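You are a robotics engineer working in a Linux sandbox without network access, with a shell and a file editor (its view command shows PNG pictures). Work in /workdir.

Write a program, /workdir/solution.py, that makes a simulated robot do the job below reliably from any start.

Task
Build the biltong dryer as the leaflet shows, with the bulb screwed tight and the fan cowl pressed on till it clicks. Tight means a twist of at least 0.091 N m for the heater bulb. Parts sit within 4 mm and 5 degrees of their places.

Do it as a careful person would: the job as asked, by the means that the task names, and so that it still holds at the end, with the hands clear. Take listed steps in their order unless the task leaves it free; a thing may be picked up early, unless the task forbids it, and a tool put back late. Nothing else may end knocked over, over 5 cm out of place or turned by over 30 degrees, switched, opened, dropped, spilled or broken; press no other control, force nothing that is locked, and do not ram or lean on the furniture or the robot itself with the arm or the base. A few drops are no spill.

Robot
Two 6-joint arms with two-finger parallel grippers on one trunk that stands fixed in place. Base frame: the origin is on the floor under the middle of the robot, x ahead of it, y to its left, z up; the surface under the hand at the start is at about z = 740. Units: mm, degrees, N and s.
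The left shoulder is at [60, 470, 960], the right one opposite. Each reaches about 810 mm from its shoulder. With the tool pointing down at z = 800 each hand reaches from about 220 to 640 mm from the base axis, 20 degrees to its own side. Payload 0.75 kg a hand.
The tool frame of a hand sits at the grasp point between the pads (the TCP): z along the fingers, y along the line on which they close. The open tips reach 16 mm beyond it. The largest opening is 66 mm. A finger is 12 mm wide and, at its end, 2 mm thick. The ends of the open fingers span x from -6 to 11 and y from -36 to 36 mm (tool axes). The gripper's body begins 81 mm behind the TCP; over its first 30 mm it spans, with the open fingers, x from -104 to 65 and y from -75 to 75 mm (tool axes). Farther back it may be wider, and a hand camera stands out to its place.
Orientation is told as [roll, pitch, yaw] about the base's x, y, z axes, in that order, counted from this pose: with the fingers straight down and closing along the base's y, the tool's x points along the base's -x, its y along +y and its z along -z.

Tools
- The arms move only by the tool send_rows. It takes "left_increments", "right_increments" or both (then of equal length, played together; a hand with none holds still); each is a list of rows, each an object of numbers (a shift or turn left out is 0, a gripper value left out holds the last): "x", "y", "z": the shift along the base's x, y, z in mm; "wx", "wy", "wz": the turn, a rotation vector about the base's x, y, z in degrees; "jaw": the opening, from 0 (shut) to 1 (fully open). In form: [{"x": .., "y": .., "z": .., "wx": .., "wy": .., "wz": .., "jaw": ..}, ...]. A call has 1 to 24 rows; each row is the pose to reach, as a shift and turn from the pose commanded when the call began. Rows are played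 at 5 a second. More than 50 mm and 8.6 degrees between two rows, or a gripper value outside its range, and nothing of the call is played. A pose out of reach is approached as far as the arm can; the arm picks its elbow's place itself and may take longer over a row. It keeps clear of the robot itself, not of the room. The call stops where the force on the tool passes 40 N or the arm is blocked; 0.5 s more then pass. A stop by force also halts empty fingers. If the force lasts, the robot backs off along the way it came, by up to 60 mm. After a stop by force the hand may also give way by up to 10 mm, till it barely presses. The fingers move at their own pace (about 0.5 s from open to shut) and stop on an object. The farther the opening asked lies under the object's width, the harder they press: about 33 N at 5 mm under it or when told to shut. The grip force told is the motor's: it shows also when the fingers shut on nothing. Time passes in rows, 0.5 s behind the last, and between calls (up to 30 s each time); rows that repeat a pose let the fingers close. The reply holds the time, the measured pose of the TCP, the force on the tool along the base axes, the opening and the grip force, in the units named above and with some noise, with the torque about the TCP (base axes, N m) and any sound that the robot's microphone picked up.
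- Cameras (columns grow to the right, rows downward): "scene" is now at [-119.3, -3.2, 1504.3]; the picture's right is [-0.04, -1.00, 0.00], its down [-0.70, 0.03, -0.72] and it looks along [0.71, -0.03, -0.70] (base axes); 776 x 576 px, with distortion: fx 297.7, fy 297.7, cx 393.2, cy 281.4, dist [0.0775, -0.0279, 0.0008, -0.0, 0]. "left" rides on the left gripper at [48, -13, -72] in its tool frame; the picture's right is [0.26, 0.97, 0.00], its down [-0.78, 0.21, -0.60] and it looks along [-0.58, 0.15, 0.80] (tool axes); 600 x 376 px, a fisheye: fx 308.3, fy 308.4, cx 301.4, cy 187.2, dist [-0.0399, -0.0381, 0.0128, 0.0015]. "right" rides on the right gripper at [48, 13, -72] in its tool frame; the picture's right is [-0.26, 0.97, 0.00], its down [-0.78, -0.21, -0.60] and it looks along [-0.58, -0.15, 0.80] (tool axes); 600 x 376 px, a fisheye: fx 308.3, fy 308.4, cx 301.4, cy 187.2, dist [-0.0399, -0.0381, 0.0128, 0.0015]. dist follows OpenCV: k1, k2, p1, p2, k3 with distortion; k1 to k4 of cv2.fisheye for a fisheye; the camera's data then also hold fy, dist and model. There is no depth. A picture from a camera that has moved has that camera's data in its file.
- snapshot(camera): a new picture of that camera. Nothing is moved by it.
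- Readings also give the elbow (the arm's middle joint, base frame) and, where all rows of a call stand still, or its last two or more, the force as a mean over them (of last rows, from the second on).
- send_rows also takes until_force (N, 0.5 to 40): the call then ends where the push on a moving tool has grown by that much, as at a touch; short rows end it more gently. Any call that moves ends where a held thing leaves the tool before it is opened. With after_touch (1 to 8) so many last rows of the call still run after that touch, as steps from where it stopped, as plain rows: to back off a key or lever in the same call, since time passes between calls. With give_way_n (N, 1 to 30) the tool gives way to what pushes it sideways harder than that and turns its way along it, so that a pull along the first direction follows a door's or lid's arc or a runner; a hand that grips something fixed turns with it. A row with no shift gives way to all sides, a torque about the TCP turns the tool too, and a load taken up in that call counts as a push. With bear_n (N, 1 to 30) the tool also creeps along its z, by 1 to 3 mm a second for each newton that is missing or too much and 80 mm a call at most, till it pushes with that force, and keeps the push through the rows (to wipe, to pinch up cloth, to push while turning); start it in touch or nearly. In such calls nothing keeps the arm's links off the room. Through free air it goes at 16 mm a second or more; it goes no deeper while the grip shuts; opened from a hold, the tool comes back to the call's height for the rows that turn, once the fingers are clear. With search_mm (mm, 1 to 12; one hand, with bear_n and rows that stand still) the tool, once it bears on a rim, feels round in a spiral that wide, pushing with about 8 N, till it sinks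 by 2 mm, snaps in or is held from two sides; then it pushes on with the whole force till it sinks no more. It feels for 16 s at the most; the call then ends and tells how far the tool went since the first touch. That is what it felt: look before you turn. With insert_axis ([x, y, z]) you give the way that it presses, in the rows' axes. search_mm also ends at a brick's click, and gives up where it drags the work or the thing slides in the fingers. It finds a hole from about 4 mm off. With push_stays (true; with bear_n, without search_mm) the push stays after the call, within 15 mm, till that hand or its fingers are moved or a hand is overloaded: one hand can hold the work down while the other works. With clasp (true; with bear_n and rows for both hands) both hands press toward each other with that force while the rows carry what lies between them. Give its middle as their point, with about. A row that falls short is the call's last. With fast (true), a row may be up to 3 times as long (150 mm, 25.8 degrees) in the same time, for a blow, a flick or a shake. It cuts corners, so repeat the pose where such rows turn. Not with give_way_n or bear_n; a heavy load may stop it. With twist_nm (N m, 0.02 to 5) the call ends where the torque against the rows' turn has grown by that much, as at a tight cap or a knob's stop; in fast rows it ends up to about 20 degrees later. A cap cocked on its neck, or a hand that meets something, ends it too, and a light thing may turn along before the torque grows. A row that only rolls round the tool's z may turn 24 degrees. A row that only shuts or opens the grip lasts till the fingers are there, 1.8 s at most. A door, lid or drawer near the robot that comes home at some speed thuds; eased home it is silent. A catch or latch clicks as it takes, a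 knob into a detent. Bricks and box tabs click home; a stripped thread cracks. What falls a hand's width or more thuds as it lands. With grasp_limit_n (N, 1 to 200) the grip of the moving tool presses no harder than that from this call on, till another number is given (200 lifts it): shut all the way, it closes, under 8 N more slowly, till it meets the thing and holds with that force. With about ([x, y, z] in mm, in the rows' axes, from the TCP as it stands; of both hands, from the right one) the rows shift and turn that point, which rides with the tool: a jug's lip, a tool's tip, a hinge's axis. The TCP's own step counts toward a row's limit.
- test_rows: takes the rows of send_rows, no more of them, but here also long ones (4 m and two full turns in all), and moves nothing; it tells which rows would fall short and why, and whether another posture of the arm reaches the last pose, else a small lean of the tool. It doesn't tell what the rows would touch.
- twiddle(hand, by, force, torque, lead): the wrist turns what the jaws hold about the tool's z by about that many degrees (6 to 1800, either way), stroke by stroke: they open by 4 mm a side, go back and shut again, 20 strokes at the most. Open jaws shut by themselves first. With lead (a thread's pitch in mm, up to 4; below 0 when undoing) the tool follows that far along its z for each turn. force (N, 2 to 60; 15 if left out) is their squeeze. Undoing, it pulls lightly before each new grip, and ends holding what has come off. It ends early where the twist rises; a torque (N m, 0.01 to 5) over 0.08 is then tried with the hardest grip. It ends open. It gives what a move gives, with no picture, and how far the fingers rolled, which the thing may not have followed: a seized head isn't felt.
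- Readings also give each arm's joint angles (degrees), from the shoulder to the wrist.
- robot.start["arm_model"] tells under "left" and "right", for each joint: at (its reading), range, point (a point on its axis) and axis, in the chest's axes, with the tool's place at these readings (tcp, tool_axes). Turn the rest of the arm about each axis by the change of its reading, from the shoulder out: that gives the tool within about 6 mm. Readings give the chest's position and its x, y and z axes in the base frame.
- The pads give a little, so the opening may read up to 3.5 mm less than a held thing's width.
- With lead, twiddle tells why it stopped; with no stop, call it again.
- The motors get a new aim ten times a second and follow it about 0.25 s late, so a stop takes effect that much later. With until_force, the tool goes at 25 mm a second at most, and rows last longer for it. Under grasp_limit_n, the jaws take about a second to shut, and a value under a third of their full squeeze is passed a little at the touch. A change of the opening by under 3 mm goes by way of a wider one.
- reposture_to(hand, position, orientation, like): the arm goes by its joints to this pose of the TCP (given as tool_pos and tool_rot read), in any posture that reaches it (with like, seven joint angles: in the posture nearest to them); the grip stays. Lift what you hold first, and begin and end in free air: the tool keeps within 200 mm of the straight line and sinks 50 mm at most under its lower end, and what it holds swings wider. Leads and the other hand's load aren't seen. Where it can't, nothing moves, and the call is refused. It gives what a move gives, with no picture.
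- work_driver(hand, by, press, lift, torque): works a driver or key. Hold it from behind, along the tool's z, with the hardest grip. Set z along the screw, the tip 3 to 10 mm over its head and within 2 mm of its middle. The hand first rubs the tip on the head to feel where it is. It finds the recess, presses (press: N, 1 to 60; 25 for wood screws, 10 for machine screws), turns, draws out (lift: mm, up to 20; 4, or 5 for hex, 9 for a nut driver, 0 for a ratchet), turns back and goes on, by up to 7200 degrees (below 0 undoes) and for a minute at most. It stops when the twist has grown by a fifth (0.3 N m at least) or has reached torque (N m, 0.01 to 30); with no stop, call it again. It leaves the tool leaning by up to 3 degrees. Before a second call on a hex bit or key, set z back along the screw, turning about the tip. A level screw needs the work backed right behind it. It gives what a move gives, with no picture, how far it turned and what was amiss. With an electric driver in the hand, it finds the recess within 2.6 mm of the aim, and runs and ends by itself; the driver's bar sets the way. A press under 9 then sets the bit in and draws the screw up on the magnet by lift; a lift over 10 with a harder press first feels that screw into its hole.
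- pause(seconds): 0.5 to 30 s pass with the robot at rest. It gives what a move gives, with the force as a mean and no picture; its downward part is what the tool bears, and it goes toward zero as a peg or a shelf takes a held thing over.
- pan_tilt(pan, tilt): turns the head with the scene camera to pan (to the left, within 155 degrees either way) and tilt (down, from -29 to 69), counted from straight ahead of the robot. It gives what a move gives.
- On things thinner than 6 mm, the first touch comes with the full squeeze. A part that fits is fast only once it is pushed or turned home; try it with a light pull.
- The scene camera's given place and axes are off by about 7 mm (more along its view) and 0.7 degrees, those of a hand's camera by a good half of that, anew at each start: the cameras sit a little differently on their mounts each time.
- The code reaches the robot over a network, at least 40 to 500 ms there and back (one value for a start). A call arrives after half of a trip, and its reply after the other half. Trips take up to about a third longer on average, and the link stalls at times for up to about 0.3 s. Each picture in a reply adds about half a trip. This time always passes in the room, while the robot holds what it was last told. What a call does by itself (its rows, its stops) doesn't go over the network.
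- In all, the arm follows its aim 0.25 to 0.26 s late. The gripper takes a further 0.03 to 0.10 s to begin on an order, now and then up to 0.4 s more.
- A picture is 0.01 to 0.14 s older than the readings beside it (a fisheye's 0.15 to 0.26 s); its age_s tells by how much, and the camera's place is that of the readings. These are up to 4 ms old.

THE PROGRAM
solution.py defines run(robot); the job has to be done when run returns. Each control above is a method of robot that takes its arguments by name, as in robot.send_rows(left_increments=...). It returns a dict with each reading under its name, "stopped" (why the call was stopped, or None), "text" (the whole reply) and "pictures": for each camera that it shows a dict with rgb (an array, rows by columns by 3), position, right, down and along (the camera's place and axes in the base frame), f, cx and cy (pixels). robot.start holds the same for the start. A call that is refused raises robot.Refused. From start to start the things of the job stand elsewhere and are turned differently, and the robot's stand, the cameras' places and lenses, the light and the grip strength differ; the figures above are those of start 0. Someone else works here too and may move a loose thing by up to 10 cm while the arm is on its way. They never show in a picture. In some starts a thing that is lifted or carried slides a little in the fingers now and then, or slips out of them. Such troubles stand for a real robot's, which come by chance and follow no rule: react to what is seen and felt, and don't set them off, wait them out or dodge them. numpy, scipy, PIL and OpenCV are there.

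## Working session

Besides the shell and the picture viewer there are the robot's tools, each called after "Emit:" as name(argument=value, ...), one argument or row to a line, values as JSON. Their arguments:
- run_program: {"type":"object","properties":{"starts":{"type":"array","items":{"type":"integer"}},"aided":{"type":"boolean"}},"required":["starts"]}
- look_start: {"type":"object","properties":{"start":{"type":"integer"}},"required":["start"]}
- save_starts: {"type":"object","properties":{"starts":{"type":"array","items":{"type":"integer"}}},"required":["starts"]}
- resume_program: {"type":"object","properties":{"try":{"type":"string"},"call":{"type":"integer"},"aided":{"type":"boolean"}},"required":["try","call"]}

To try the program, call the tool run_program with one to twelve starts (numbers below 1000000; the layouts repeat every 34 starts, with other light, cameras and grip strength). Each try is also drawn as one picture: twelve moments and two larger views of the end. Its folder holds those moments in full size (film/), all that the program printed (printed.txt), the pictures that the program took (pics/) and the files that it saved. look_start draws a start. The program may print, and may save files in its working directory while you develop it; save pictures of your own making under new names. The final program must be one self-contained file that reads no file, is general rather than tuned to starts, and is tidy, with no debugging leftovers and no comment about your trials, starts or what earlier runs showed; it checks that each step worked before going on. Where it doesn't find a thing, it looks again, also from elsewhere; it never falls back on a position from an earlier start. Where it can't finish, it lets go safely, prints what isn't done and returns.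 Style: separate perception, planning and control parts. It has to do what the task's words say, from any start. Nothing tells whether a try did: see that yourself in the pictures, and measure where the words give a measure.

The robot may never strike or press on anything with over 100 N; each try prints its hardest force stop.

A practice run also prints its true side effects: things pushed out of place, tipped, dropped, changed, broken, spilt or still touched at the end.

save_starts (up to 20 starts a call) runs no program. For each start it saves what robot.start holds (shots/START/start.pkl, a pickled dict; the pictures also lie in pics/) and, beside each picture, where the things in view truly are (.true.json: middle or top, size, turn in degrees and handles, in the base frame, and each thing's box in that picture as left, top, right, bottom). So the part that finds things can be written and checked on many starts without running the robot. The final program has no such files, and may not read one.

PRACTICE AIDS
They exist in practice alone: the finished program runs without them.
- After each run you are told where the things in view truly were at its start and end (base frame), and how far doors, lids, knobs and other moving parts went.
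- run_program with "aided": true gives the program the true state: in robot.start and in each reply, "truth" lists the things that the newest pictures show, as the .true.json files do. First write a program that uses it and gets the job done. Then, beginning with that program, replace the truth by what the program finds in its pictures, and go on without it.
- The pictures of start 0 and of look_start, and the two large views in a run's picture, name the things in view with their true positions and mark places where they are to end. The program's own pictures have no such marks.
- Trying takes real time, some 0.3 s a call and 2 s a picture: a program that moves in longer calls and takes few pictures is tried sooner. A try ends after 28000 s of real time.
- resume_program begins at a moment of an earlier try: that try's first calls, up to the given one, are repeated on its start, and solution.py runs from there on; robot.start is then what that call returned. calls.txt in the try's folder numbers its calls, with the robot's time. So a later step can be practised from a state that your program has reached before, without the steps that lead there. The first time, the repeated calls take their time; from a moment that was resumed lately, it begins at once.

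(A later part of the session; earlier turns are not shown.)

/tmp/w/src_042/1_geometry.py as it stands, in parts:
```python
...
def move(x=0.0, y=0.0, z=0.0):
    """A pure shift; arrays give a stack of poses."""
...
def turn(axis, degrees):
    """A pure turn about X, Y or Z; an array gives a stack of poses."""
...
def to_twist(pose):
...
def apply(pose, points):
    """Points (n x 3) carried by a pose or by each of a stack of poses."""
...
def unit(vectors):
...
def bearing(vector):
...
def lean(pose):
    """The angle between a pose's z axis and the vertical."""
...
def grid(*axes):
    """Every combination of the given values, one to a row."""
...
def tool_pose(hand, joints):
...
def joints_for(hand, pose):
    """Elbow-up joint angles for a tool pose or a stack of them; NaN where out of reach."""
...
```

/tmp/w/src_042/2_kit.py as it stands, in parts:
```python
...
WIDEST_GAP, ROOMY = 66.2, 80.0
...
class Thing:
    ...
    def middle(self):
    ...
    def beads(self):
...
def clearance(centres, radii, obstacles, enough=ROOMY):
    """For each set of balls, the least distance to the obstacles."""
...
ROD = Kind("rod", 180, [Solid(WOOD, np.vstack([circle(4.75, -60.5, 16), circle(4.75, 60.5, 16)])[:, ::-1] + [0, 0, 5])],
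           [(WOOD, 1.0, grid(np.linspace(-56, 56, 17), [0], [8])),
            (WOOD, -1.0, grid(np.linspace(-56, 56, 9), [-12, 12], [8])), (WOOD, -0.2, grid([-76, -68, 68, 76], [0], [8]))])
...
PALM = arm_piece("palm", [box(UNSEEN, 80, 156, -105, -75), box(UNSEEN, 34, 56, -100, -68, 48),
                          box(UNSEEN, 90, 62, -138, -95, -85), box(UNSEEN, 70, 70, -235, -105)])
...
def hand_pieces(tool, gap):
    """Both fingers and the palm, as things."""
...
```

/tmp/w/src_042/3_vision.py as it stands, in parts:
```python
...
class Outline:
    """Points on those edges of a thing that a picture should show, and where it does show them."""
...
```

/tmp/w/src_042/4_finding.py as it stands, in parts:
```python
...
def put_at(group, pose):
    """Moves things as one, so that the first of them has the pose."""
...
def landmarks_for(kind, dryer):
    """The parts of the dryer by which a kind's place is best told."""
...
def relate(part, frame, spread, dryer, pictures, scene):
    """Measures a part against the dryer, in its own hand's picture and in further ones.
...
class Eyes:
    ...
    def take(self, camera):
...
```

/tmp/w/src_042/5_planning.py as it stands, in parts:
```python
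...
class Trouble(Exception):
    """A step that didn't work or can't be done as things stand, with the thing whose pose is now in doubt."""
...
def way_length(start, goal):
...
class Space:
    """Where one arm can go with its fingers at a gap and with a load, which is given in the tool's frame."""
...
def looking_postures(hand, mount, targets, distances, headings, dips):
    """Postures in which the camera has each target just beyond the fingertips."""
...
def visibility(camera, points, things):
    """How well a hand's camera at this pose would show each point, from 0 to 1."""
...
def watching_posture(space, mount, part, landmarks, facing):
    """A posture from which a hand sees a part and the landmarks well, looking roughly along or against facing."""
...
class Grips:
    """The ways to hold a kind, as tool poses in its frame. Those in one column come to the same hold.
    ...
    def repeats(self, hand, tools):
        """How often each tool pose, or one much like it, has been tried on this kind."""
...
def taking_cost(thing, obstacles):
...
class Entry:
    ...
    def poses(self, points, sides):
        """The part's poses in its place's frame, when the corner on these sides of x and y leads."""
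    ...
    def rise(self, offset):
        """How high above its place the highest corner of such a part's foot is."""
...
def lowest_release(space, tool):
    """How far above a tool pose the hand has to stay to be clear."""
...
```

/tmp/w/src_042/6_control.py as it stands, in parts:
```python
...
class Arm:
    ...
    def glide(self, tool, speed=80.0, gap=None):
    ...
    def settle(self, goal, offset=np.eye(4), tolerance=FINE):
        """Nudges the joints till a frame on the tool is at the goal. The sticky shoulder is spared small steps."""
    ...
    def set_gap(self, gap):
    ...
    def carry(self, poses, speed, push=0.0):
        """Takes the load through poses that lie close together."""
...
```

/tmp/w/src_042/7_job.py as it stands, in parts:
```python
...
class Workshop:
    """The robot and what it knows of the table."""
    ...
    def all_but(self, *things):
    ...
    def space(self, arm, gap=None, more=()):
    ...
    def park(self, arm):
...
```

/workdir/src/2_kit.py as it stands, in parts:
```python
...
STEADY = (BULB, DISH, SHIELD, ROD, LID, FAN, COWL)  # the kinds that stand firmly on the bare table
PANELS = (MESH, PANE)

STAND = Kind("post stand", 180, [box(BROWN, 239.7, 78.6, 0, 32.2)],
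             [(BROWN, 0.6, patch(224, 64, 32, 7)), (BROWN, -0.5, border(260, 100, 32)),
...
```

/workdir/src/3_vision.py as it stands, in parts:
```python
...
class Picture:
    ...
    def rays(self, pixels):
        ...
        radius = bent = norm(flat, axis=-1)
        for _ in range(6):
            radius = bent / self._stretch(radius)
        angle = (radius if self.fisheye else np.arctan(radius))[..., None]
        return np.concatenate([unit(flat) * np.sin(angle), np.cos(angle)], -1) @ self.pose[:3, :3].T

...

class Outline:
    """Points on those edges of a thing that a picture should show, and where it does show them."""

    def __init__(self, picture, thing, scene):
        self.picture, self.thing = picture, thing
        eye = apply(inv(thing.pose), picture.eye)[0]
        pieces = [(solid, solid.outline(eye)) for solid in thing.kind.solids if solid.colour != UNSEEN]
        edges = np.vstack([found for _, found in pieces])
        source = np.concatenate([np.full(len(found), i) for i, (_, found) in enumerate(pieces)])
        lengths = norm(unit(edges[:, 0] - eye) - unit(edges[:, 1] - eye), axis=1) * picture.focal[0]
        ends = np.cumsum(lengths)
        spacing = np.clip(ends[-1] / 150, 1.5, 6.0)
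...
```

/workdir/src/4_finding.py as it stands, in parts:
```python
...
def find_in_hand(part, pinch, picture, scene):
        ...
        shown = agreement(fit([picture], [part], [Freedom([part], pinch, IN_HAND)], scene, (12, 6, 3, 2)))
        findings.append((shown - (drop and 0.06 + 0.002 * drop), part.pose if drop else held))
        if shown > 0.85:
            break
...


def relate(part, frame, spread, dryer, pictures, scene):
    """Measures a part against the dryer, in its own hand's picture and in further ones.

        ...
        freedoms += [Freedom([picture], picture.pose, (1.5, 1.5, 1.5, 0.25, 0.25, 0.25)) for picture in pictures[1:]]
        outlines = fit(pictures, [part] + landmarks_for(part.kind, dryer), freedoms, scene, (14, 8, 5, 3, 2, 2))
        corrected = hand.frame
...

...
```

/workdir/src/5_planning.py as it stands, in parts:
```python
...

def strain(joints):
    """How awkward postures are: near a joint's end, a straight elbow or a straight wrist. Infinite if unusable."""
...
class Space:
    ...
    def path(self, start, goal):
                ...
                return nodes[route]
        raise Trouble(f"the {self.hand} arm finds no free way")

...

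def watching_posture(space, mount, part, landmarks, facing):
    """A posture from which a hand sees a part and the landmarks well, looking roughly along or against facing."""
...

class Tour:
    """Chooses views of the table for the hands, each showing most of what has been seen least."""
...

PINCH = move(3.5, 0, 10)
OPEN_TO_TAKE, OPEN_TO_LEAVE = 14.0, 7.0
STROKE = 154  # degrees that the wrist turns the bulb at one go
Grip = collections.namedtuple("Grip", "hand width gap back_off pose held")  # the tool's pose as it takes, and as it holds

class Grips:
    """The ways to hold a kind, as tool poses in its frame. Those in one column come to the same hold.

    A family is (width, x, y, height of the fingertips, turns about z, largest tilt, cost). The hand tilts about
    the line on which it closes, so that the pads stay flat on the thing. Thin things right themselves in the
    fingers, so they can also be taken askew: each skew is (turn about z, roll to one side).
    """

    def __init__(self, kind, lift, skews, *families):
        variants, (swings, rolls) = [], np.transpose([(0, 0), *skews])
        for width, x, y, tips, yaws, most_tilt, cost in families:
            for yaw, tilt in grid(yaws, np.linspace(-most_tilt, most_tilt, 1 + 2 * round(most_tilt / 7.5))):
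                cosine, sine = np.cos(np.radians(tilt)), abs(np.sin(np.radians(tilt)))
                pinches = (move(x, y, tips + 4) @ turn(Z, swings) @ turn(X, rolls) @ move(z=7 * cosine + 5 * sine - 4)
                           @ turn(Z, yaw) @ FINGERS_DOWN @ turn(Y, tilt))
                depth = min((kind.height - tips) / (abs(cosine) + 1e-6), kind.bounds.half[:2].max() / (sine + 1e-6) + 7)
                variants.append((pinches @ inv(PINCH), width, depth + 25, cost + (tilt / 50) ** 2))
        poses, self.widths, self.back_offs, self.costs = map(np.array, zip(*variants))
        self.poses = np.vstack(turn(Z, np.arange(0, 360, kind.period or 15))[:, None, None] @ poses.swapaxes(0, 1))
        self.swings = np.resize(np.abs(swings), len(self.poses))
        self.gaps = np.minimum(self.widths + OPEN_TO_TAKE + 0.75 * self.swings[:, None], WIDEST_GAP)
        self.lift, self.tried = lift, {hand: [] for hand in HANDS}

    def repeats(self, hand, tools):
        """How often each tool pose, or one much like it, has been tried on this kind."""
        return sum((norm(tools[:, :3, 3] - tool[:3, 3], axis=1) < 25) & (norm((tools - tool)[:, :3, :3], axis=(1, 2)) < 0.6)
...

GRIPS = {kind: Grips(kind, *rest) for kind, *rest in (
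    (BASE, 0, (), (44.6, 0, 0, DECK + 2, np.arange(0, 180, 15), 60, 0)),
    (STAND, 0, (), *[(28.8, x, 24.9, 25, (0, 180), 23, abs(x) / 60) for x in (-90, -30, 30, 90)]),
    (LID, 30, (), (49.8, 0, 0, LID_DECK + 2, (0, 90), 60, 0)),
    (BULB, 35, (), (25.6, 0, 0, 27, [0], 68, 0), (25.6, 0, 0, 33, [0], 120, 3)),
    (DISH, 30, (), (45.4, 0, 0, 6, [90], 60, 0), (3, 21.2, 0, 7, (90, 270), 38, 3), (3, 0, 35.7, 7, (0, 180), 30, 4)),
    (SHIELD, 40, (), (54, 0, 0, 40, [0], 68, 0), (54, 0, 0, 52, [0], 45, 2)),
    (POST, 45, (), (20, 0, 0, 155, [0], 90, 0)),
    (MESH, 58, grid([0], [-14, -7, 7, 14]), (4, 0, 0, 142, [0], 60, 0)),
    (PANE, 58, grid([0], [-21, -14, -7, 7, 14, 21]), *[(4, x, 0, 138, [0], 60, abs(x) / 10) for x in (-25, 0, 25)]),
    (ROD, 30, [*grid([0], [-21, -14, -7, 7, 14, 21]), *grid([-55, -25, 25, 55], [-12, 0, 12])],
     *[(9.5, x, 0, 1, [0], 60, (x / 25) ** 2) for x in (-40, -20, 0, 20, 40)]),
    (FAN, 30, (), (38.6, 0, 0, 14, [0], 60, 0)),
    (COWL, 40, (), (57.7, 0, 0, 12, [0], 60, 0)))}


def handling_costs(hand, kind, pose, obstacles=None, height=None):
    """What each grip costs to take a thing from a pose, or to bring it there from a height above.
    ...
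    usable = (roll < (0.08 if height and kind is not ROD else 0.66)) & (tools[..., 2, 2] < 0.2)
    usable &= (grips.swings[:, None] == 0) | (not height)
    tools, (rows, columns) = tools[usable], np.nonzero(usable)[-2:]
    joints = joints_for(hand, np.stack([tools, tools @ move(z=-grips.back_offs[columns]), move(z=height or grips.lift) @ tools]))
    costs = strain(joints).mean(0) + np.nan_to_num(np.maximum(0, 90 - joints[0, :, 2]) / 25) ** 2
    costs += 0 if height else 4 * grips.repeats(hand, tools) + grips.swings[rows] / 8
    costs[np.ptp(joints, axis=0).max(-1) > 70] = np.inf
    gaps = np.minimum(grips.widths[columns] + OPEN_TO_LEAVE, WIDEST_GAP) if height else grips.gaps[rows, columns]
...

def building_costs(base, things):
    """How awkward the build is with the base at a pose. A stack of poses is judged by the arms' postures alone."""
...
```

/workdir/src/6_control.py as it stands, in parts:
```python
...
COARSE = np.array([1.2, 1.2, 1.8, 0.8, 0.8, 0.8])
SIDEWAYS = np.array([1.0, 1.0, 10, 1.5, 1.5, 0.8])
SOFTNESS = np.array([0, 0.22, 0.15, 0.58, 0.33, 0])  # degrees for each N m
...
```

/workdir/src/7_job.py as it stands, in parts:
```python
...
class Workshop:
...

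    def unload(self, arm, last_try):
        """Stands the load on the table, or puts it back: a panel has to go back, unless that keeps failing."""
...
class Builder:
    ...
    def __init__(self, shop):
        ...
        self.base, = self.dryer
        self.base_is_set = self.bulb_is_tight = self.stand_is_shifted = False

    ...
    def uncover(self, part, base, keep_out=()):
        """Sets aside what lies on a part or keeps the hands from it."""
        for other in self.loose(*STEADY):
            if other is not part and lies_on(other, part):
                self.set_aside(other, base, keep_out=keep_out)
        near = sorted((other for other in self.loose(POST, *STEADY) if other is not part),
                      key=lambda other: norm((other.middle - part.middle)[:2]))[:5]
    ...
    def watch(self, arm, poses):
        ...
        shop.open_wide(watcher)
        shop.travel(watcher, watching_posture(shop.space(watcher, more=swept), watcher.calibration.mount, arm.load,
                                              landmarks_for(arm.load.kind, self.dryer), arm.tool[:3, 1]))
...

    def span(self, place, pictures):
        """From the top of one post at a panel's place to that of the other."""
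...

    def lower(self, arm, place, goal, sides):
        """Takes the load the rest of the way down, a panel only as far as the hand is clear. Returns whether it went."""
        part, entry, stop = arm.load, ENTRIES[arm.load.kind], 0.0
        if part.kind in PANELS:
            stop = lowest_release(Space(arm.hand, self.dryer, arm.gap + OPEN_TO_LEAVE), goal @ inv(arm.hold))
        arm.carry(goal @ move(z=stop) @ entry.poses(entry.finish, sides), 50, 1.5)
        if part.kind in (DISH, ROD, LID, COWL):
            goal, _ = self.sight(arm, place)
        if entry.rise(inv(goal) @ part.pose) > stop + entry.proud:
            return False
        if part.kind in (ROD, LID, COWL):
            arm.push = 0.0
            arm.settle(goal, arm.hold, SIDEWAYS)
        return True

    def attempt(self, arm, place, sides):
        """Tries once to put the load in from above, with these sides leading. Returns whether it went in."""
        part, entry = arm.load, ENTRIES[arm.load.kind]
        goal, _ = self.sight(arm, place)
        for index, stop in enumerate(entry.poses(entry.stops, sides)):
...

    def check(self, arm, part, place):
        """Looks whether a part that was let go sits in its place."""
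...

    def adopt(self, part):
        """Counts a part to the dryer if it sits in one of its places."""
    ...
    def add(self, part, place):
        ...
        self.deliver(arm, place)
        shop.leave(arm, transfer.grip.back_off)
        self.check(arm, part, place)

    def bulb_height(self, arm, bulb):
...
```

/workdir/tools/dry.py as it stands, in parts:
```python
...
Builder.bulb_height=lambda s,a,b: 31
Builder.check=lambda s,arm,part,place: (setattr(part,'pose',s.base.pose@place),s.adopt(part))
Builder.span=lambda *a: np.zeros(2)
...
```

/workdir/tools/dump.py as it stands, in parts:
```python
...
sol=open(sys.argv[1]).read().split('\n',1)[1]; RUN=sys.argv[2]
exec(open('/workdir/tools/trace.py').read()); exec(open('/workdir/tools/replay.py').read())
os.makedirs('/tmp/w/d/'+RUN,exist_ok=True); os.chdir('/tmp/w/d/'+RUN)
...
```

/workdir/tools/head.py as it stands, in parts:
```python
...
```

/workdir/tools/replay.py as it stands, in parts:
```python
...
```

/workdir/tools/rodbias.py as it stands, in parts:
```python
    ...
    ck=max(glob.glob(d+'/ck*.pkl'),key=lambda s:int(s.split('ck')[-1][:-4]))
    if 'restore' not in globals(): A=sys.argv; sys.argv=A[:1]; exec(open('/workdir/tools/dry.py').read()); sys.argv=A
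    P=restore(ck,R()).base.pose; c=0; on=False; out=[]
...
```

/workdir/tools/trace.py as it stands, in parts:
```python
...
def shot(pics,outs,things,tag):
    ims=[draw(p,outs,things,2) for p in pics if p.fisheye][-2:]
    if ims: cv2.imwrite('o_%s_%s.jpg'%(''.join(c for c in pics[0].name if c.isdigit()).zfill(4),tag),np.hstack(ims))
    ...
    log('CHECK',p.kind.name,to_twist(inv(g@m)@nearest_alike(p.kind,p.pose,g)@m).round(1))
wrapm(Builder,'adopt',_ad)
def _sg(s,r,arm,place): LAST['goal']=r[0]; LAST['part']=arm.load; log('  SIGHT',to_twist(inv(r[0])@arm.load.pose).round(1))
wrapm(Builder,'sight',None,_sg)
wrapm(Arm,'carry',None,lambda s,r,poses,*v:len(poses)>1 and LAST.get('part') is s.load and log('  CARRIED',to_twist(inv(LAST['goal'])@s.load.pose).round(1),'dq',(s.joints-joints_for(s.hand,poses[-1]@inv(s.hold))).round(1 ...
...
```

View /workdir/view/a.png

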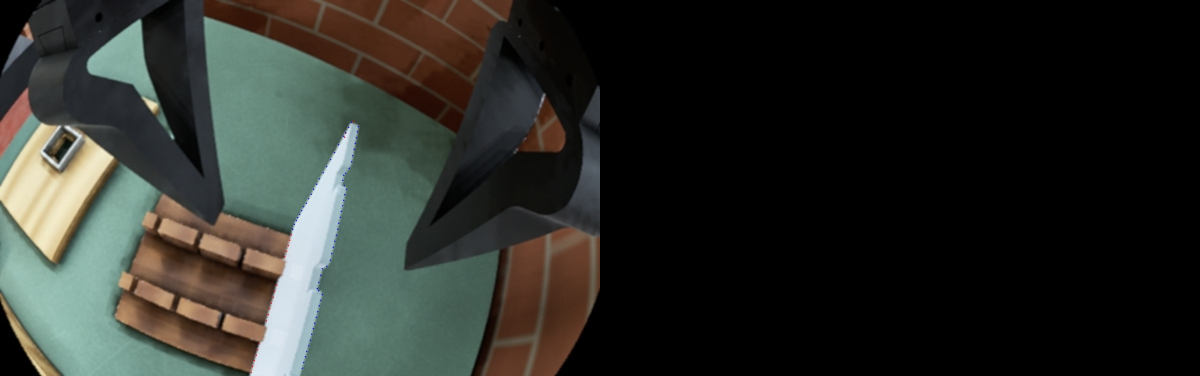

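```bash
cd /workdir; cat > /tmp/w/e1.py <<'E'
exec(open('/workdir/tools/ed.py').read())
# grips without swings
between(5,'class Grips:','    def repeats(','''class Grips:
    """The ways to hold a kind, as tool poses in its frame. Those in one column come to the same hold.

    A family is (width, x, y, height of the fingertips, turns about z, largest tilt, cost). The hand tilts about
    the line on which it closes, so that the pads stay flat on the thing. Thin things right themselves in the
    fingers, so they can also be taken with the hand rolled to one side, by up to most_roll.
    """

    def __init__(self, kind, lift, most_roll, *families):
        variants, rolls = [], np.arange(-most_roll, most_roll + 1, 7)
        for width, x, y, tips, yaws, most_tilt, cost in families:
            gaps = width + OPEN_TO_TAKE + 2 * (kind.height - tips - 8) * np.tan(np.radians(np.abs(rolls)))
            for yaw, tilt in grid(yaws, np.linspace(-most_tilt, most_tilt, 1 + 2 * round(most_tilt / 7.5))):
                cosine, sine = np.cos(np.radians(tilt)), abs(np.sin(np.radians(tilt)))
                pinches = (move(x, y, tips + 4) @ turn(X, rolls) @ move(z=7 * cosine + 5 * sine - 4)
                           @ turn(Z, yaw) @ FINGERS_DOWN @ turn(Y, tilt))
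                depth = min((kind.height - tips) / (abs(cosine) + 1e-6), kind.bounds.half[:2].max() / (sine + 1e-6) + 7)
                variants.append((pinches @ inv(PINCH), gaps, width, depth + 25, cost + (tilt / 50) ** 2))
        poses, gaps, self.widths, self.back_offs, self.costs = map(np.array, zip(*variants))
        turns = turn(Z, np.arange(0, 360, kind.period or 15))
        self.poses = np.vstack(turns[:, None, None] @ poses.swapaxes(0, 1))
        self.gaps = np.tile(np.minimum(gaps.T, WIDEST_GAP), (len(turns), 1))
        self.lift, self.tried = lift, {hand: [] for hand in HANDS}

''')
between(5,'GRIPS = {kind','def handling_costs','''GRIPS = {kind: Grips(kind, *rest) for kind, *rest in (
    (BASE, 0, 0, (44.6, 0, 0, DECK + 2, np.arange(0, 180, 15), 60, 0)),
    (STAND, 0, 0, *[(28.8, x, 24.9, 25, (0, 180), 23, abs(x) / 60) for x in (-90, -30, 30, 90)]),
    (LID, 30, 0, (49.8, 0, 0, LID_DECK + 2, (0, 90), 60, 0)),
    (BULB, 35, 0, (25.6, 0, 0, 27, [0], 68, 0), (25.6, 0, 0, 33, [0], 120, 3)),
    (DISH, 30, 0, (45.4, 0, 0, 6, [90], 60, 0), (3, 21.2, 0, 7, (90, 270), 38, 3), (3, 0, 35.7, 7, (0, 180), 30, 4)),
    (SHIELD, 40, 0, (54, 0, 0, 40, [0], 68, 0), (54, 0, 0, 52, [0], 45, 2)),
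    (POST, 45, 0, (20, 0, 0, 155, [0], 90, 0)),
    (MESH, 58, 14, (4, 0, 0, 142, [0], 60, 0)),
    (PANE, 58, 21, *[(4, x, 0, 138, [0], 60, abs(x) / 10) for x in (-25, 0, 25)]),
    (ROD, 30, 21, *[(9.5, x, 0, -0.7, [0], 60, (x / 25) ** 2) for x in (-40, -20, 0, 20, 40)]),
    (FAN, 30, 0, (38.6, 0, 0, 14, [0], 60, 0)),
    (COWL, 40, 0, (57.7, 0, 0, 12, [0], 60, 0)))}


''')
sub(5,"    usable &= (grips.swings[:, None] == 0) | (not height)\n","")
sub(5,"    costs += 0 if height else 4 * grips.repeats(hand, tools) + grips.swings[rows] / 8\n",
"""    upward_gaze = np.maximum(0, tools[:, 2, :3] @ GAZE + 0.6)
    costs += 8 * upward_gaze ** 2 if height else 4 * grips.repeats(hand, tools)
""")
sub(5,"PINCH = move(3.5, 0, 10)\n","PINCH = move(3.5, 0, 10)\nGAZE = np.array([-0.6, 0, 0.8])  # roughly where a hand's camera looks, in the tool's axes\n")
# two lookouts
between(5,'def watching_posture(','class Tour:','''def watching_postures(space, mount, part, dryer, facing):
    """Two postures from which a hand sees a part and the dryer: roughly along or against facing, and across that."""
    foot, count = part.pose[:3, 3], 5000
    lowest = min(-50, 0.8 * (dryer[0].pose[2, 3] - foot[2]))
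    targets = foot + CHANCE.uniform(lowest, min(70, lowest + part.kind.height + 70), (count, 1)) * [0, 0, 1]
    headings = bearing(foot - SHOULDER[space.hand]) + CHANCE.uniform(-110, 110, count)
    joints = looking_postures(space.hand, mount, targets, CHANCE.uniform(160, 400, count), headings,
                              CHANCE.uniform(15, 65, count))
    joints = joints[strain(joints) < 1][:800]
    joints = joints[space.clearance(joints) > 35][:150]
    if not len(joints):
        raise Trouble(f"the {space.hand} hand has no place to watch from")
    own = apply(part.pose, part.kind.bounds.corners * [1.1, 1.1, 0.7])
    points = np.vstack([own] + [apply(thing.pose, thing.kind.bulk[0].corners) for thing in dryer[:1] + landmarks_for(part.kind, dryer)])
    tools = tool_pose(space.hand, joints)
    shown = [visibility(tool @ mount, points, space.obstacles + hand_pieces(tool, WIDEST_GAP)[:2]) for tool in tools]
    of_part, of_base, of_landmarks = (some.mean(1) for some in np.split(np.array(shown), [8, 16], 1))
    worth = of_part * (0.05 + of_base) * (0.3 + of_landmarks)
    sights = unit(foot - (tools @ mount)[:, :3, 3])
    first = np.argmax(worth * (0.6 + np.minimum(np.abs(unit(sights * [1, 1, 0]) @ facing), 0.8)))
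    return [joints[first], joints[np.argmax(worth * norm(np.cross(sights, sights[first]), axis=1))]]


''')
sub(5,'def building_costs(','''def raking_plan(rod, obstacles):
    """The hand and the tool poses of a stroke that comes down behind a rod and rolls it toward the robot."""
    yaw, tilt = grid((90, 270), range(-60, 61, 5)).T
    choices = []
    for hand in HANDS:
        outward = np.sign((rod.middle - SHOULDER[hand]) @ rod.pose[:3, 1])
        tips = rod.pose @ move(0, outward * np.array([8, 16, -34]), np.array([20, -2, 12]))
        tools = tips[:, None] @ turn(Z, yaw) @ FINGERS_DOWN @ turn(Y, tilt) @ move(-4 + 5 * np.sign(tilt), 0, -17)
        joints = joints_for(hand, tools)
        costs = strain(joints).max(0) + (tilt / 25) ** 2
        costs[Space(hand, obstacles, WIDEST_GAP).clearance(np.nan_to_num(joints), 12, TABLE_Z - 12).min(0) < 3] = np.inf
        choices.append((costs.min(), hand, tools[:, costs.argmin()]))
    cost, *plan = min(choices, key=lambda choice: choice[0])
    if not np.isfinite(cost):
        raise Trouble("a rod lies out of reach")
    return plan


def building_costs(''')
# finding
sub(4,"        findings.append((shown - (drop and 0.06 + 0.002 * drop), part.pose if drop else held))\n",
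"        findings.append((shown - 0.06 - 0.002 * drop, part.pose) if drop else (max(shown, 0.3), held))\n")
sub(4,"def relate(part, frame, spread, dryer, pictures, scene):\n    \"\"\"Measures a part against the dryer,","def relate(part, frame, spread, dryer, landmarks, pictures, scene):\n    \"\"\"Measures a part against landmarks of the dryer,")
sub(4,"[part] + landmarks_for(part.kind, dryer), freedoms","[part] + landmarks, freedoms")
sub(6,"SIDEWAYS = np.array([1.0, 1.0, 10,","SIDEWAYS = np.array([0.7, 0.7, 10,")
sub(2,"PANELS = (MESH, PANE)\n","PANELS = (MESH, PANE)\nON_TOP = (ROD, LID, FAN, COWL)\n")
# job
sub(7,"    def unload(self","""    def rake(self, rod):
        \"\"\"Rolls a rod nearer with a stroke of the fingers.\"\"\"
        hand, (above, behind, past) = raking_plan(rod, self.all_but(rod))
        arm = self.arms[hand]
        self.park(arm.twin)
        self.travel(arm, joints_for(hand, above))
        arm.glide(behind)
        arm.glide(past)
        self.find_again([rod])

    def unload(self""")
sub(7,"        self.base_is_set = self.bulb","        self.lookouts = []\n        self.base_is_set = self.bulb")
sub(7,'''        """Sets aside what lies on a part or keeps the hands from it."""
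''','''        """Sets aside what lies on a part or keeps the hands from it, and rakes a far rod within reach."""
''')
sub(7,"        near = sorted((other for other in self.loose(POST","""        for _ in range(6):
            if part.kind is ROD and taking_cost(part, []) > 15:
                self.shop.rake(part)
        near = sorted((other for other in self.loose(POST""")
between(7,"        shop.travel(watcher, watching_posture(","    def span(",'''        self.lookouts = watching_postures(shop.space(watcher, more=swept), watcher.calibration.mount, arm.load,
                                          self.dryer, arm.tool[:3, 1])
        shop.travel(watcher, self.lookouts[0])

    def look_from_both(self, arm, landmarks):
        """Pictures from a hand and from the other one, which looks from two places if the first sees no landmarks."""
        shop, watcher = self.shop, arm.twin
        pictures = [shop.eyes.take(hand) for hand in (watcher.hand, arm.hand)][::-1]
        if sum(len(Outline(pictures[0], thing, shop.things).points) for thing in landmarks) < 25:
            with contextlib.suppress(NoWay):
                shop.travel(watcher, max(self.lookouts, key=lambda joints: way_length(watcher.joints, joints)))
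                pictures.append(shop.eyes.take(watcher.hand))
        return pictures

    def sight(self, arm, place, landmarks=None):
        """Measures how the load lies in the hand. Returns its place as this arm has to aim for it, and the pictures."""
        shop, part, standing = self.shop, arm.load, self.base.pose
        landmarks = landmarks or landmarks_for(part.kind, self.dryer)
        part.pose = arm.tool @ arm.hold
        pictures = self.look_from_both(arm, landmarks)
        find_in_hand(part, arm.tool @ PINCH, pictures[0], shop.things)
        correction, part_shown, dryer_shown = relate(part, arm.tool @ PINCH, IN_HAND, self.dryer, landmarks, pictures, shop.things)
        if dryer_shown < 0.33:
            put_at(self.dryer, standing)
            raise Trouble("the dryer isn't where it was", self.base)
        if part_shown < (0.22 if part.kind is PANE else 0.28):
            raise Trouble(f"the {part.kind.name} can't be made out in the hand")
        arm.hold = inv(correction @ arm.tool) @ part.pose
        part.pose = arm.tool @ arm.hold
        return inv(correction) @ self.base.pose @ place, pictures

''')
between(7,"    def lower(","    def attempt(",'''    def lower(self, arm, place, goal, sides):
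        """Takes the load the rest of the way down, a panel only as far as the hand is clear. Returns whether it went.

        The dryer's top sways with the play of the posts, so what goes on top is also centred over the base.
        """
        part, entry, stop = arm.load, ENTRIES[arm.load.kind], 0.0
        if part.kind in PANELS:
            stop = lowest_release(Space(arm.hand, self.dryer, arm.gap + OPEN_TO_LEAVE), goal @ inv(arm.hold))
        arm.carry(goal @ move(z=stop) @ entry.poses(entry.finish, sides), 50, 1.5)
        if part.kind in (DISH, *ON_TOP):
            goal, _ = self.sight(arm, place, [self.base])
        if entry.rise(inv(goal) @ part.pose) > stop + entry.proud:
            return False
        if part.kind in ON_TOP:
            arm.push = 0.0
            arm.settle(goal, arm.hold, SIDEWAYS)
        return True

''')
between(7,"    def check(","    def adopt(",'''    def let_go(self, arm, place, back_off):
        """Lets go of the load at its place and looks how it sits. Returns its pose in the place's frame."""
        shop, part = self.shop, arm.load
        shop.leave(arm, back_off)
        part.pose, landmarks = self.base.pose @ place, landmarks_for(part.kind, self.dryer)
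        _, shown, _ = relate(part, part.pose @ move(*part.kind.bounds.middle), SEATED[part.kind], self.dryer, landmarks,
                             self.look_from_both(arm, landmarks), shop.things)
        if shown < 0.25:
            raise Trouble(f"the {part.kind.name} isn't seen in its place", part)
        return inv(self.base.pose @ place) @ part.pose

    def seat(self, arm, place, grip):
        """Leaves the load in its place. A rod that stands out farther at one end is taken again and shifted along."""
        part, tool = arm.load, arm.tool
        astray = self.let_go(arm, place, grip.back_off)[0, 3]
        for _ in range(2):
            if part.kind is ROD and abs(astray) > 1.7:
                goal = part.pose @ move(x=-astray)
                arm.set_gap(grip.gap)
                arm.glide(tool)
                arm.settle(tool, tolerance=COARSE)
                arm.grip(part, grip.width)
                arm.carry(move(z=3) @ [part.pose, goal], 30)
                arm.settle(move(z=2) @ goal, arm.hold)
                astray = self.let_go(arm, place, grip.back_off)[0, 3]
        if not self.adopt(part):
            raise Trouble(f"the {part.kind.name} doesn't sit in its place", part)

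''')
sub(7,"        shop.leave(arm, transfer.grip.back_off)\n        self.check(arm, part, place)\n","        self.seat(arm, place, transfer.grip)\n")
sub(5,"def strain(joints):",'''class NoWay(Trouble):
    """No free path leads to a posture. Nothing has moved."""


def strain(joints):''')
sub(5,'raise Trouble(f"the {self.hand} arm finds no free way")','raise NoWay(f"the {self.hand} arm finds no free way")')
E
python /tmp/w/e1.py; grep -n "FINE" src/*; sed -n 40,80p tools/dry.py; cat tools/ed.py
```

```text
src/6_control.py:9:FINE = np.array([0.3, 0.3, 1.2, 0.5, 0.5, 0.4])
src/6_control.py:127:    def settle(self, goal, offset=np.eye(4), tolerance=FINE):
def slide(s,t,r):
    if t.kind is STAND: EV.append('stand%s'%(r[-1]-r[0])[:2,3].round())
    _sl(s,t,r)
Workshop.slide=slide
def _t(self,*a): EV.append('!(%s)'%a[0]); Exception.__init__(self,*a)
Trouble.__init__=_t
def survey_ck(n):
    fs=[f for f in glob.glob('/workdir/runs/*_start*/ck*.pkl') if int(f.split('start')[1].split('/')[0])%34==n and int(f.split('ck')[-1][:-4])<58]
    return sorted(fs,key=lambda f:(f.split('_start')[0],-int(f.split('ck')[-1][:-4])))[-1]
def load(n):
    o=restore(survey_ck(n) if isinstance(n,int) else n,R()); b=o if isinstance(o,Builder) else Builder(o)
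    for a,t in itertools.permutations(b.shop.arms.values()): a.twin=t
    for t in b.shop.things: level(t)
    return b
if __name__=='__main__':
  for n in [a for a in sys.argv[1:] if a[0]!='-']:
    EV.clear(); t=time.time(); b=load(int(n) if n.isdigit() else n)
    try:
        if n.isdigit(): b.set_base(); EV.append('@%d,%d,%d'%(*b.base.pose[:2,3],bearing(b.base.pose[:3,0])))
        b.go_on()
    except Exception as e:
        EV.append('FAILED')
        if V or not isinstance(e,Trouble): traceback.print_exc()
    print(n,'%.0fs'%(time.time()-t),' '.join(EV),flush=True)
def sub(f,a,b,n=1):
    import glob
    p=glob.glob('/workdir/src/%s_*'%f)[0] if isinstance(f,int) else f; s=open(p).read()
    assert s.count(a)>=1 and (n!=1 or s.count(a)==1),(s.count(a),a)
    open(p,'w').write(s.replace(a,b))
def between(f,a,b,new):
    import glob
    p=glob.glob('/workdir/src/%s_*'%f)[0] if isinstance(f,int) else f; s=open(p).read()
    assert s.count(a)==1,(s.count(a),a)
    i=s.index(a); j=s.index(b,i) if b else len(s)
    open(p,'w').write(s[:i]+new+s[j:])
```

```bash
cd /workdir; cat > /tmp/w/e2.py <<'E'
exec(open('/workdir/tools/ed.py').read())
between(7,"        if sum(len(Outline(","        return pictures",'''        blind = sum(len(Outline(pictures[0], thing, shop.things).points) for thing in landmarks) < 25
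        lookout = max(self.lookouts, key=lambda joints: way_length(watcher.joints, joints))
        if blind and shop.space(watcher).clearance(lookout) > 25:
            with contextlib.suppress(NoWay):
                shop.travel(watcher, lookout)
                pictures.append(shop.eyes.take(watcher.hand))
''')
sub(6,"FINE = np.array([0.3, 0.3, 1.2, 0.5, 0.5, 0.4])","FINE = np.array([0.5, 0.5, 1.5, 0.8, 0.8, 0.6])")
D='/workdir/tools/dry.py'
sub(D,"Builder.check=lambda s,arm,part,place: (setattr(part,'pose',s.base.pose@place),s.adopt(part))","""class Outline:
    def __init__(s,*a): s.points=[]
_rk=Workshop.rake
def rake(s,rod):
    h,t=raking_plan(rod,s.all_but(rod)); EV.append('rake%s%d'%(h[0],180-lean(t[0]))); _rk(s,rod); rod.pose=move(*(t[2]-t[1])[:2,3]*.5)@rod.pose
Workshop.rake=rake
_wp=watching_postures
def watching_postures(space,mount,part,dryer,facing):
    r=_wp(space,mount,part,dryer,facing); T=tool_pose(space.hand,np.array(r)); s=unit(part.pose[:3,3]-(T@mount)[:,:3,3])
    if V: print('   look',part.kind.name,'angle %d'%np.degrees(np.arccos(s[0]@s[1]-1e-9)),'dist',norm(part.pose[:3,3]-(T@mount)[:,:3,3],axis=1).round(),'dip',np.degrees(np.arcsin(-s[:,2])).round(),'base corners',[int((visibility(t@mount,apply(dryer[0].pose,BASE.bulk[0].corners),space.obstacles+hand_pieces(t,66)[:2])>0).sum()) for t in T])
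    return r""")
T='/workdir/tools/trace.py'
sub(T,"def _sg(s,r,arm,place):","def _sg(s,r,arm,place,*a):")
sub(T,"if p.fisheye][-2:]","if p.fisheye][-3:]")
sub(T,"wrapm(Builder,'adopt',_ad)","wrapm(Builder,'adopt',_ad)\nwrapm(Builder,'let_go',None,lambda s,r,*a:log('  LETGO',to_twist(r).round(1)))\nwrapm(Workshop,'rake',lambda s,t:log('RAKE',desc(t)))")
E
python /tmp/w/e2.py; pkill -f dump.py; (python tools/dry.py -v 12 > /tmp/w/a.txt 2>&1 &  python tools/dry.py 17 21 13 16 > /tmp/w/b.txt 2>&1; wait); cut -c1-400 /tmp/w/a.txt /tmp/w/b.txt
```

```text
Traceback (most recent call last):
  File "/workdir/tools/dry.py", line 69, in <module>
    b.go_on()
    ~~~~~~~^^
  File "/workdir/src/7_job.py", line 571, in go_on
    self.add_all(kind)
    ~~~~~~~~~~~~^^^^^^
  File "/workdir/src/7_job.py", line 564, in add_all
    self.add(parts[i], places[j])
    ~~~~~~~~^^^^^^^^^^^^^^^^^^^^^
  File "/workdir/src/7_job.py", line 475, in add
    self.uncover(part, base.pose)
    ~~~~~~~~~~~~^^^^^^^^^^^^^^^^^
  File "/workdir/src/7_job.py", line 279, in uncover
    self.shop.rake(part)
    ~~~~~~~~~~~~~~^^^^^^
  File "/workdir/tools/dry.py", line 30, in rake
    h,t=raking_plan(rod,s.all_but(rod)); EV.append('rake%s%d'%(h[0],180-lean(t[0]))); _rk(s,rod); rod.pose=move(*(t[2]-t[1])[:2,3]*.5)@rod.pose
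        ~~~~~~~~~~~^^^^^^^^^^^^^^^^^^^^
  File "/workdir/src/5_planning.py", line 511, in raking_plan
    raise Trouble("a rod lies out of reach")
Trouble: a rod lies out of reach
lid>0 lid [359.4 247.5 754.2] yaw 90.2 lean 0.0 [0.7  0.93] tilt 7 [470. 440. 740.]
cowl>0 cowl [333.9  67.1 754.2] yaw 6.3 lean 0.2 [0.8  0.89] tilt 0 [350. 280. 740.]
dish>1 dish [320.2 -37.9 749.3] yaw 52.0 lean 0.5 [0.67 0.81] tilt 14 [450. 280. 740.]
post>1 post [ 572.2 -237.7  844.8] yaw 87.7 lean 0.1 [] tilt 22 [310. -60. 740.]
bulbR9 bulb [ 657.4 -240.8  765.9] yaw -0.7 lean 0.1 [0.64 0.92] tilt 52 [383.  74. 779.]
   look bulb angle 43 dist [281. 256.] dip [20. 38.] base corners [6, 4]
dishL5 dish [450.  280.  748.8] yaw 0.0 lean 0.0 [0.67 0.81] tilt 0 [400. 125. 767.]
   look dish angle 66 dist [344. 356.] dip [10. 26.] base corners [6, 6]
dishR9 dish [ 333.8 -321.4  750.3] yaw 5.6 lean 0.8 [0.72 0.76] tilt 14 [367.  22. 767.]
   look dish angle 62 dist [285. 262.] dip [37. 13.] base corners [6, 5]
shieR2 shield [ 482.9 -500.8  773. ] yaw 0.5 lean 0.1 [0.79 0.96] tilt 30 [383.  74. 771.]
   look shield angle 58 dist [342. 330.] dip [18. 35.] base corners [6, 6]
postR6 post [ 565.  -417.6  845. ] yaw 87.7 lean 0.1 [] tilt 67 [463. 142. 746.]
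   look post angle 57 dist [266. 310.] dip [21. 26.] base corners [5, 4]
postL1 post [310. -60. 835.] yaw 45.0 lean 0.0 [] tilt 29 [359. 176. 746.]
   look post angle 77 dist [357. 307.] dip [23. 19.] base corners [5, 4]
postR0 post [ 569.8 -297.7  844.9] yaw 87.7 lean 0.1 [] tilt 22 [303.   5. 746.]
   look post angle 40 dist [347. 397.] dip [28. 17.] base corners [6, 5]
postR1 post [ 567.4 -357.6  844.9] yaw 87.7 lean 0.1 [] tilt 22 [408. -29. 746.]
   look post angle 32 dist [396. 323.] dip [24. 25.] base corners [6, 4]
meshL1 mesh panel [547.6 195.2 836. ] yaw -63.9 lean 0.0 [] tilt 22 [411. 159. 770.]
   look mesh panel angle 62 dist [297. 343.] dip [ 1. -3.] base corners [4, 3]
meshL4 mesh panel [583.5 212.8 836. ] yaw -63.9 lean 0.0 [] tilt 37 [355. -12. 770.]
   look mesh panel angle 59 dist [325. 296.] dip [21. 26.] base corners [6, 5]
paneL2 notched pane [619.4 230.4 836. ] yaw -63.9 lean 0.0 [] tilt 30 [331.  91. 770.]
   look notched pane angle 103 dist [344. 338.] dip [ 2. 18.] base corners [5, 4]
paneL4 notched pane [655.3 248.  836. ] yaw -63.9 lean 0.0 [] tilt 45 [436.  57. 770.]
   look notched pane angle 89 dist [321. 318.] dip [24.  4.] base corners [4, 4]
rodL9 rod [ 336.3 -140.9  744.5] yaw -80.1 lean 0.5 [0.87 0.99] tilt 26 [399. 121. 924.]
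   look rod angle 72 dist [317. 349.] dip [-3. -2.] base corners [4, 5]
rodR11 rod [606.  -79.6 743.8] yaw 77.1 lean 0.1 [0.82 0.96] tilt 30 [368.  26. 924.]
   look rod angle 54 dist [287. 370.] dip [24. -3.] base corners [4, 4]
12 25s lid>0 cowl>0 dish>1 @383,73,72 post>1 bulbR9 dishL5 dishR9 shieR2 postR6 postL1 postR0 postR1 meshL1 meshL4 paneL2 paneL4 rodL9 rodR11 !(a rod lies out of reach) FAILED
17 35s @366,116,85 bulbL1 dishL8 dishR8 shieL1 postR9 postR5 postR2 postR2 meshL0 meshL1 paneL0 paneL0 rodL5 rodR7 rodR11 lidL1 fanL5 cowlL1
21 32s @368,173,4 post>1 post>0 bulbR15 dishL6 dishL7 shieR7 rod>5 postL4 postL1 postL1 postR1 meshL0 meshL0 paneL0 paneL1 rodL0 rodR10 rodR15 lidL0 fanR16 cowlL9
13 39s dish>0 rod>1 @394,93,2 bulbR2 dishL4 dishR8 shieR2 rod>13 postL6 postR4 postR4 postR1 meshL0 meshL3 paneL2 paneL3 rodL0 rodL1 rodR3 lidL0 fanR8 cowlL2
16 33s dish>2 @304,165,93 bulbR3 dishL4 dishL6 shieR3 postR7 postR1 postR2 postL3 meshL0 meshL1 paneL2 paneL4 rodL1 rodR12 stand[-29.  16.] rod>10 rodL1 lidL0 fanR10 cowlL2
```

```bash
cd /workdir; cat > /tmp/w/t1.py <<'E'
import os; os.environ['STDOUT']='1'
exec(open('/workdir/tools/head.py').read())
b=restore('/workdir/runs/042_start46/ck728.pkl'); shop=b.shop
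rod=max(shop.all(ROD),key=lambda t:t.middle[0]); hand='right'; obstacles=shop.all_but(rod)
yaw, tilt = grid((90, 270), range(-75, 76, 5)).T
outward = np.sign((rod.middle - SHOULDER[hand]) @ rod.pose[:3, 1])
tips = rod.pose @ move(0, outward * np.array([8, 16, -34]), np.array([20, -2, 12]))
tools = tips[:, None] @ turn(Z, yaw) @ FINGERS_DOWN @ turn(Y, tilt) @ move(-4 + 5 * np.sign(tilt), 0, -17)
joints = joints_for(hand, tools)
cl=Space(hand, obstacles, WIDEST_GAP).clearance(np.nan_to_num(joints), 12, TABLE_Z - 12)
for i in range(len(yaw)):
    if np.isfinite(joints[2,i]).all() and abs(tilt[i])>30: print(yaw[i],tilt[i],joints[1,i].round(),strain(joints[:,i]),cl[:,i],apply(tools[1,i],np.array([[-2,0,17.],[9.5,0,17]]))[:,2],(apply(tools[1,i],PALM.beads[:,:3])[:,2]-PALM.beads[:,3]).min().round())
print(ELBOW_KINK,JOINT_LOW,JOINT_HIGH)
E
python /tmp/w/t1.py; sed -n 172,204p src/2_kit.py
```

```text
90.0 -75.0 [  29.   69.   64. -169.   29.  172.] [inf inf inf] [-19.18 -24.37 -27.22] [747.29 736.19] 705.0
90.0 -70.0 [  29.   68.   64. -166.   22.  169.] [3.08  inf  inf] [ -9.86 -13.59 -23.31] [747.01 736.2 ] 714.0
90.0 -65.0 [  29.   67.   62. -160.   15.  163.] [inf inf inf] [ -5.28  -8.61 -23.27] [746.64 736.22] 724.0
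90.0 -60.0 [  29.   66.   60. -140.    7.  143.] [inf inf inf] [ -4.67  -5.1  -22.87] [746.2  736.24] 733.0
90.0 -55.0 [ 29.  66.  56. -56.   5.  59.] [inf inf inf] [ -0.06  -0.66 -15.32] [745.68 736.26] 743.0
90.0 -50.0 [ 28.  67.  51. -18.  13.  21.] [inf inf inf] [ 7.24  0.43 -6.21] [745.1  736.29] 752.0
90.0 -45.0 [28. 69. 44. -9. 23. 12.] [2.78  inf  inf] [12.    3.47  2.64] [744.45 736.32] 761.0
90.0 -40.0 [28. 73. 34. -6. 34.  9.] [3.2   inf 1.93] [12.    8.48 11.19] [743.74 736.35] 769.0
90.0 -35.0 [28. nan nan nan nan nan] [ inf  inf 0.86] [12. 12. 12.] [742.98 736.38] 777.0
270.0 35.0 [  28.   77.   23.   -4.   45. -173.] [inf inf inf] [  8.65 -13.36   9.32] [736.1  742.69] 759.0
270.0 40.0 [  28.   71.   38.   -6.   31. -171.] [ inf  inf 2.75] [ -5.88 -27.89   1.08] [736.03 743.42] 744.0
270.0 45.0 [  28.   68.   47.  -11.   20. -166.] [2.91  inf  inf] [-20.66 -32.74  -5.71] [735.96 744.09] 729.0
270.0 50.0 [  28.   66.   53.  -21.   11. -155.] [inf inf inf] [-34.52 -28.82 -20.05] [735.9  744.71] 714.0
270.0 55.0 [  29.   66.   58.  -72.    5. -105.] [inf inf inf] [-33.27 -28.63 -24.93] [735.85 745.27] 699.0
270.0 60.0 [  29.   66.   61. -145.    8.  -31.] [inf inf 2.5] [-31.97 -43.49 -29.49] [735.8  745.76] 685.0
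270.0 65.0 [  29.   67.   63. -161.   16.  -16.] [ inf  inf 2.12] [-36.15 -58.15 -44.15] [735.76 746.19] 670.0
270.0 70.0 [  29.   68.   64. -166.   23.  -11.] [2.23  inf 2.  ] [-50.5 -72.5 -58.5] [735.73 746.54] 655.0
270.0 75.0 [  29.   70.   64. -169.   30.   -8.] [2.13  inf  inf] [-64.43 -86.43 -72.43] [735.7  746.81] 642.0
11.23 [-175. -104.    2. -175. -105. -175.] [175.  70. 178. 175. 126. 175.]
LEAFLET = Kind("leaflet", 360,
               [Solid(WHITE, [(x, y + t, z) for x in (-210, 210) for y, z in ((0, 2), (143, 266)) for t in (0, 3)]),
                Solid(UNSEEN, [(x, y, z) for x in (-209, 209) for y, z in ((4, 0), (190, 0), (144, 260))])],
               [(colour, weight, apply(move(0, 70, 132) @ turn(X, 61.6), points).round()) for colour in (WHITE, BRIGHT)
                for weight, points in ((0.4, patch(390, 270, 0, 7)), (0.4, border(400, 280, 0)), (-0.7, border(450, 330, 0)))])

PLATFORM = Thing(Kind("platform", 360, [box(UNSEEN, 580, 1210, 700, 835, -112)]), np.eye(4))
ELBOW_ROOM = Kind("elbow room", 90, [box(UNSEEN, 360, 360, 0, 20)])
FINGER = Kind("finger", 360,
              [Solid(BLACK, [(-1.1, 0, 16.9), (8.9, 0, 16.9), (-0.1, 1.9, 16.9), (8.9, 1.9, 16.9),
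                             (-23.26, 6.12, -45), (-20.3, 18, -45), (16.3, 4, -20), (16.3, 17.9, -20)]),
               Solid(UNSEEN, np.vstack([grid([-10, 17], [5, 19], [-21]), grid([-18, 29], [7, 26], [-44]),
                                        grid([-30, 30], [9, 27], [-75])]))], beads=finger_beads())


def arm_piece(name, solids):
    return Kind(name, 360, solids, beads=np.vstack([solid.beads(40.0) * [1, 1, 1, 1.2] for solid in solids]))


PALM = arm_piece("palm", [box(UNSEEN, 80, 156, -105, -75), box(UNSEEN, 34, 56, -100, -68, 48),
                          box(UNSEEN, 90, 62, -138, -95, -85), box(UNSEEN, 70, 70, -235, -105)])
LOWER_LINK = arm_piece("forearm", [box(UNSEEN, 66, 66, -30, FOREARM)])
UPPER_LINK = arm_piece("upper arm", [box(UNSEEN, 80, 80, 0, UPPER_ARM + 20, -15)])


def hand_pieces(tool, gap):
    """Both fingers and the palm, as things."""
    mirror = np.diag([1.0, -1.0, 1.0, 1.0])
    return [Thing(FINGER, tool @ move(y=gap / 2)), Thing(FINGER, tool @ mirror @ move(y=gap / 2)), Thing(PALM, tool)]


def arm_pieces(hand, joints, gap):
    _, upper, _, fore, _, tool = link_poses(hand, joints)
```

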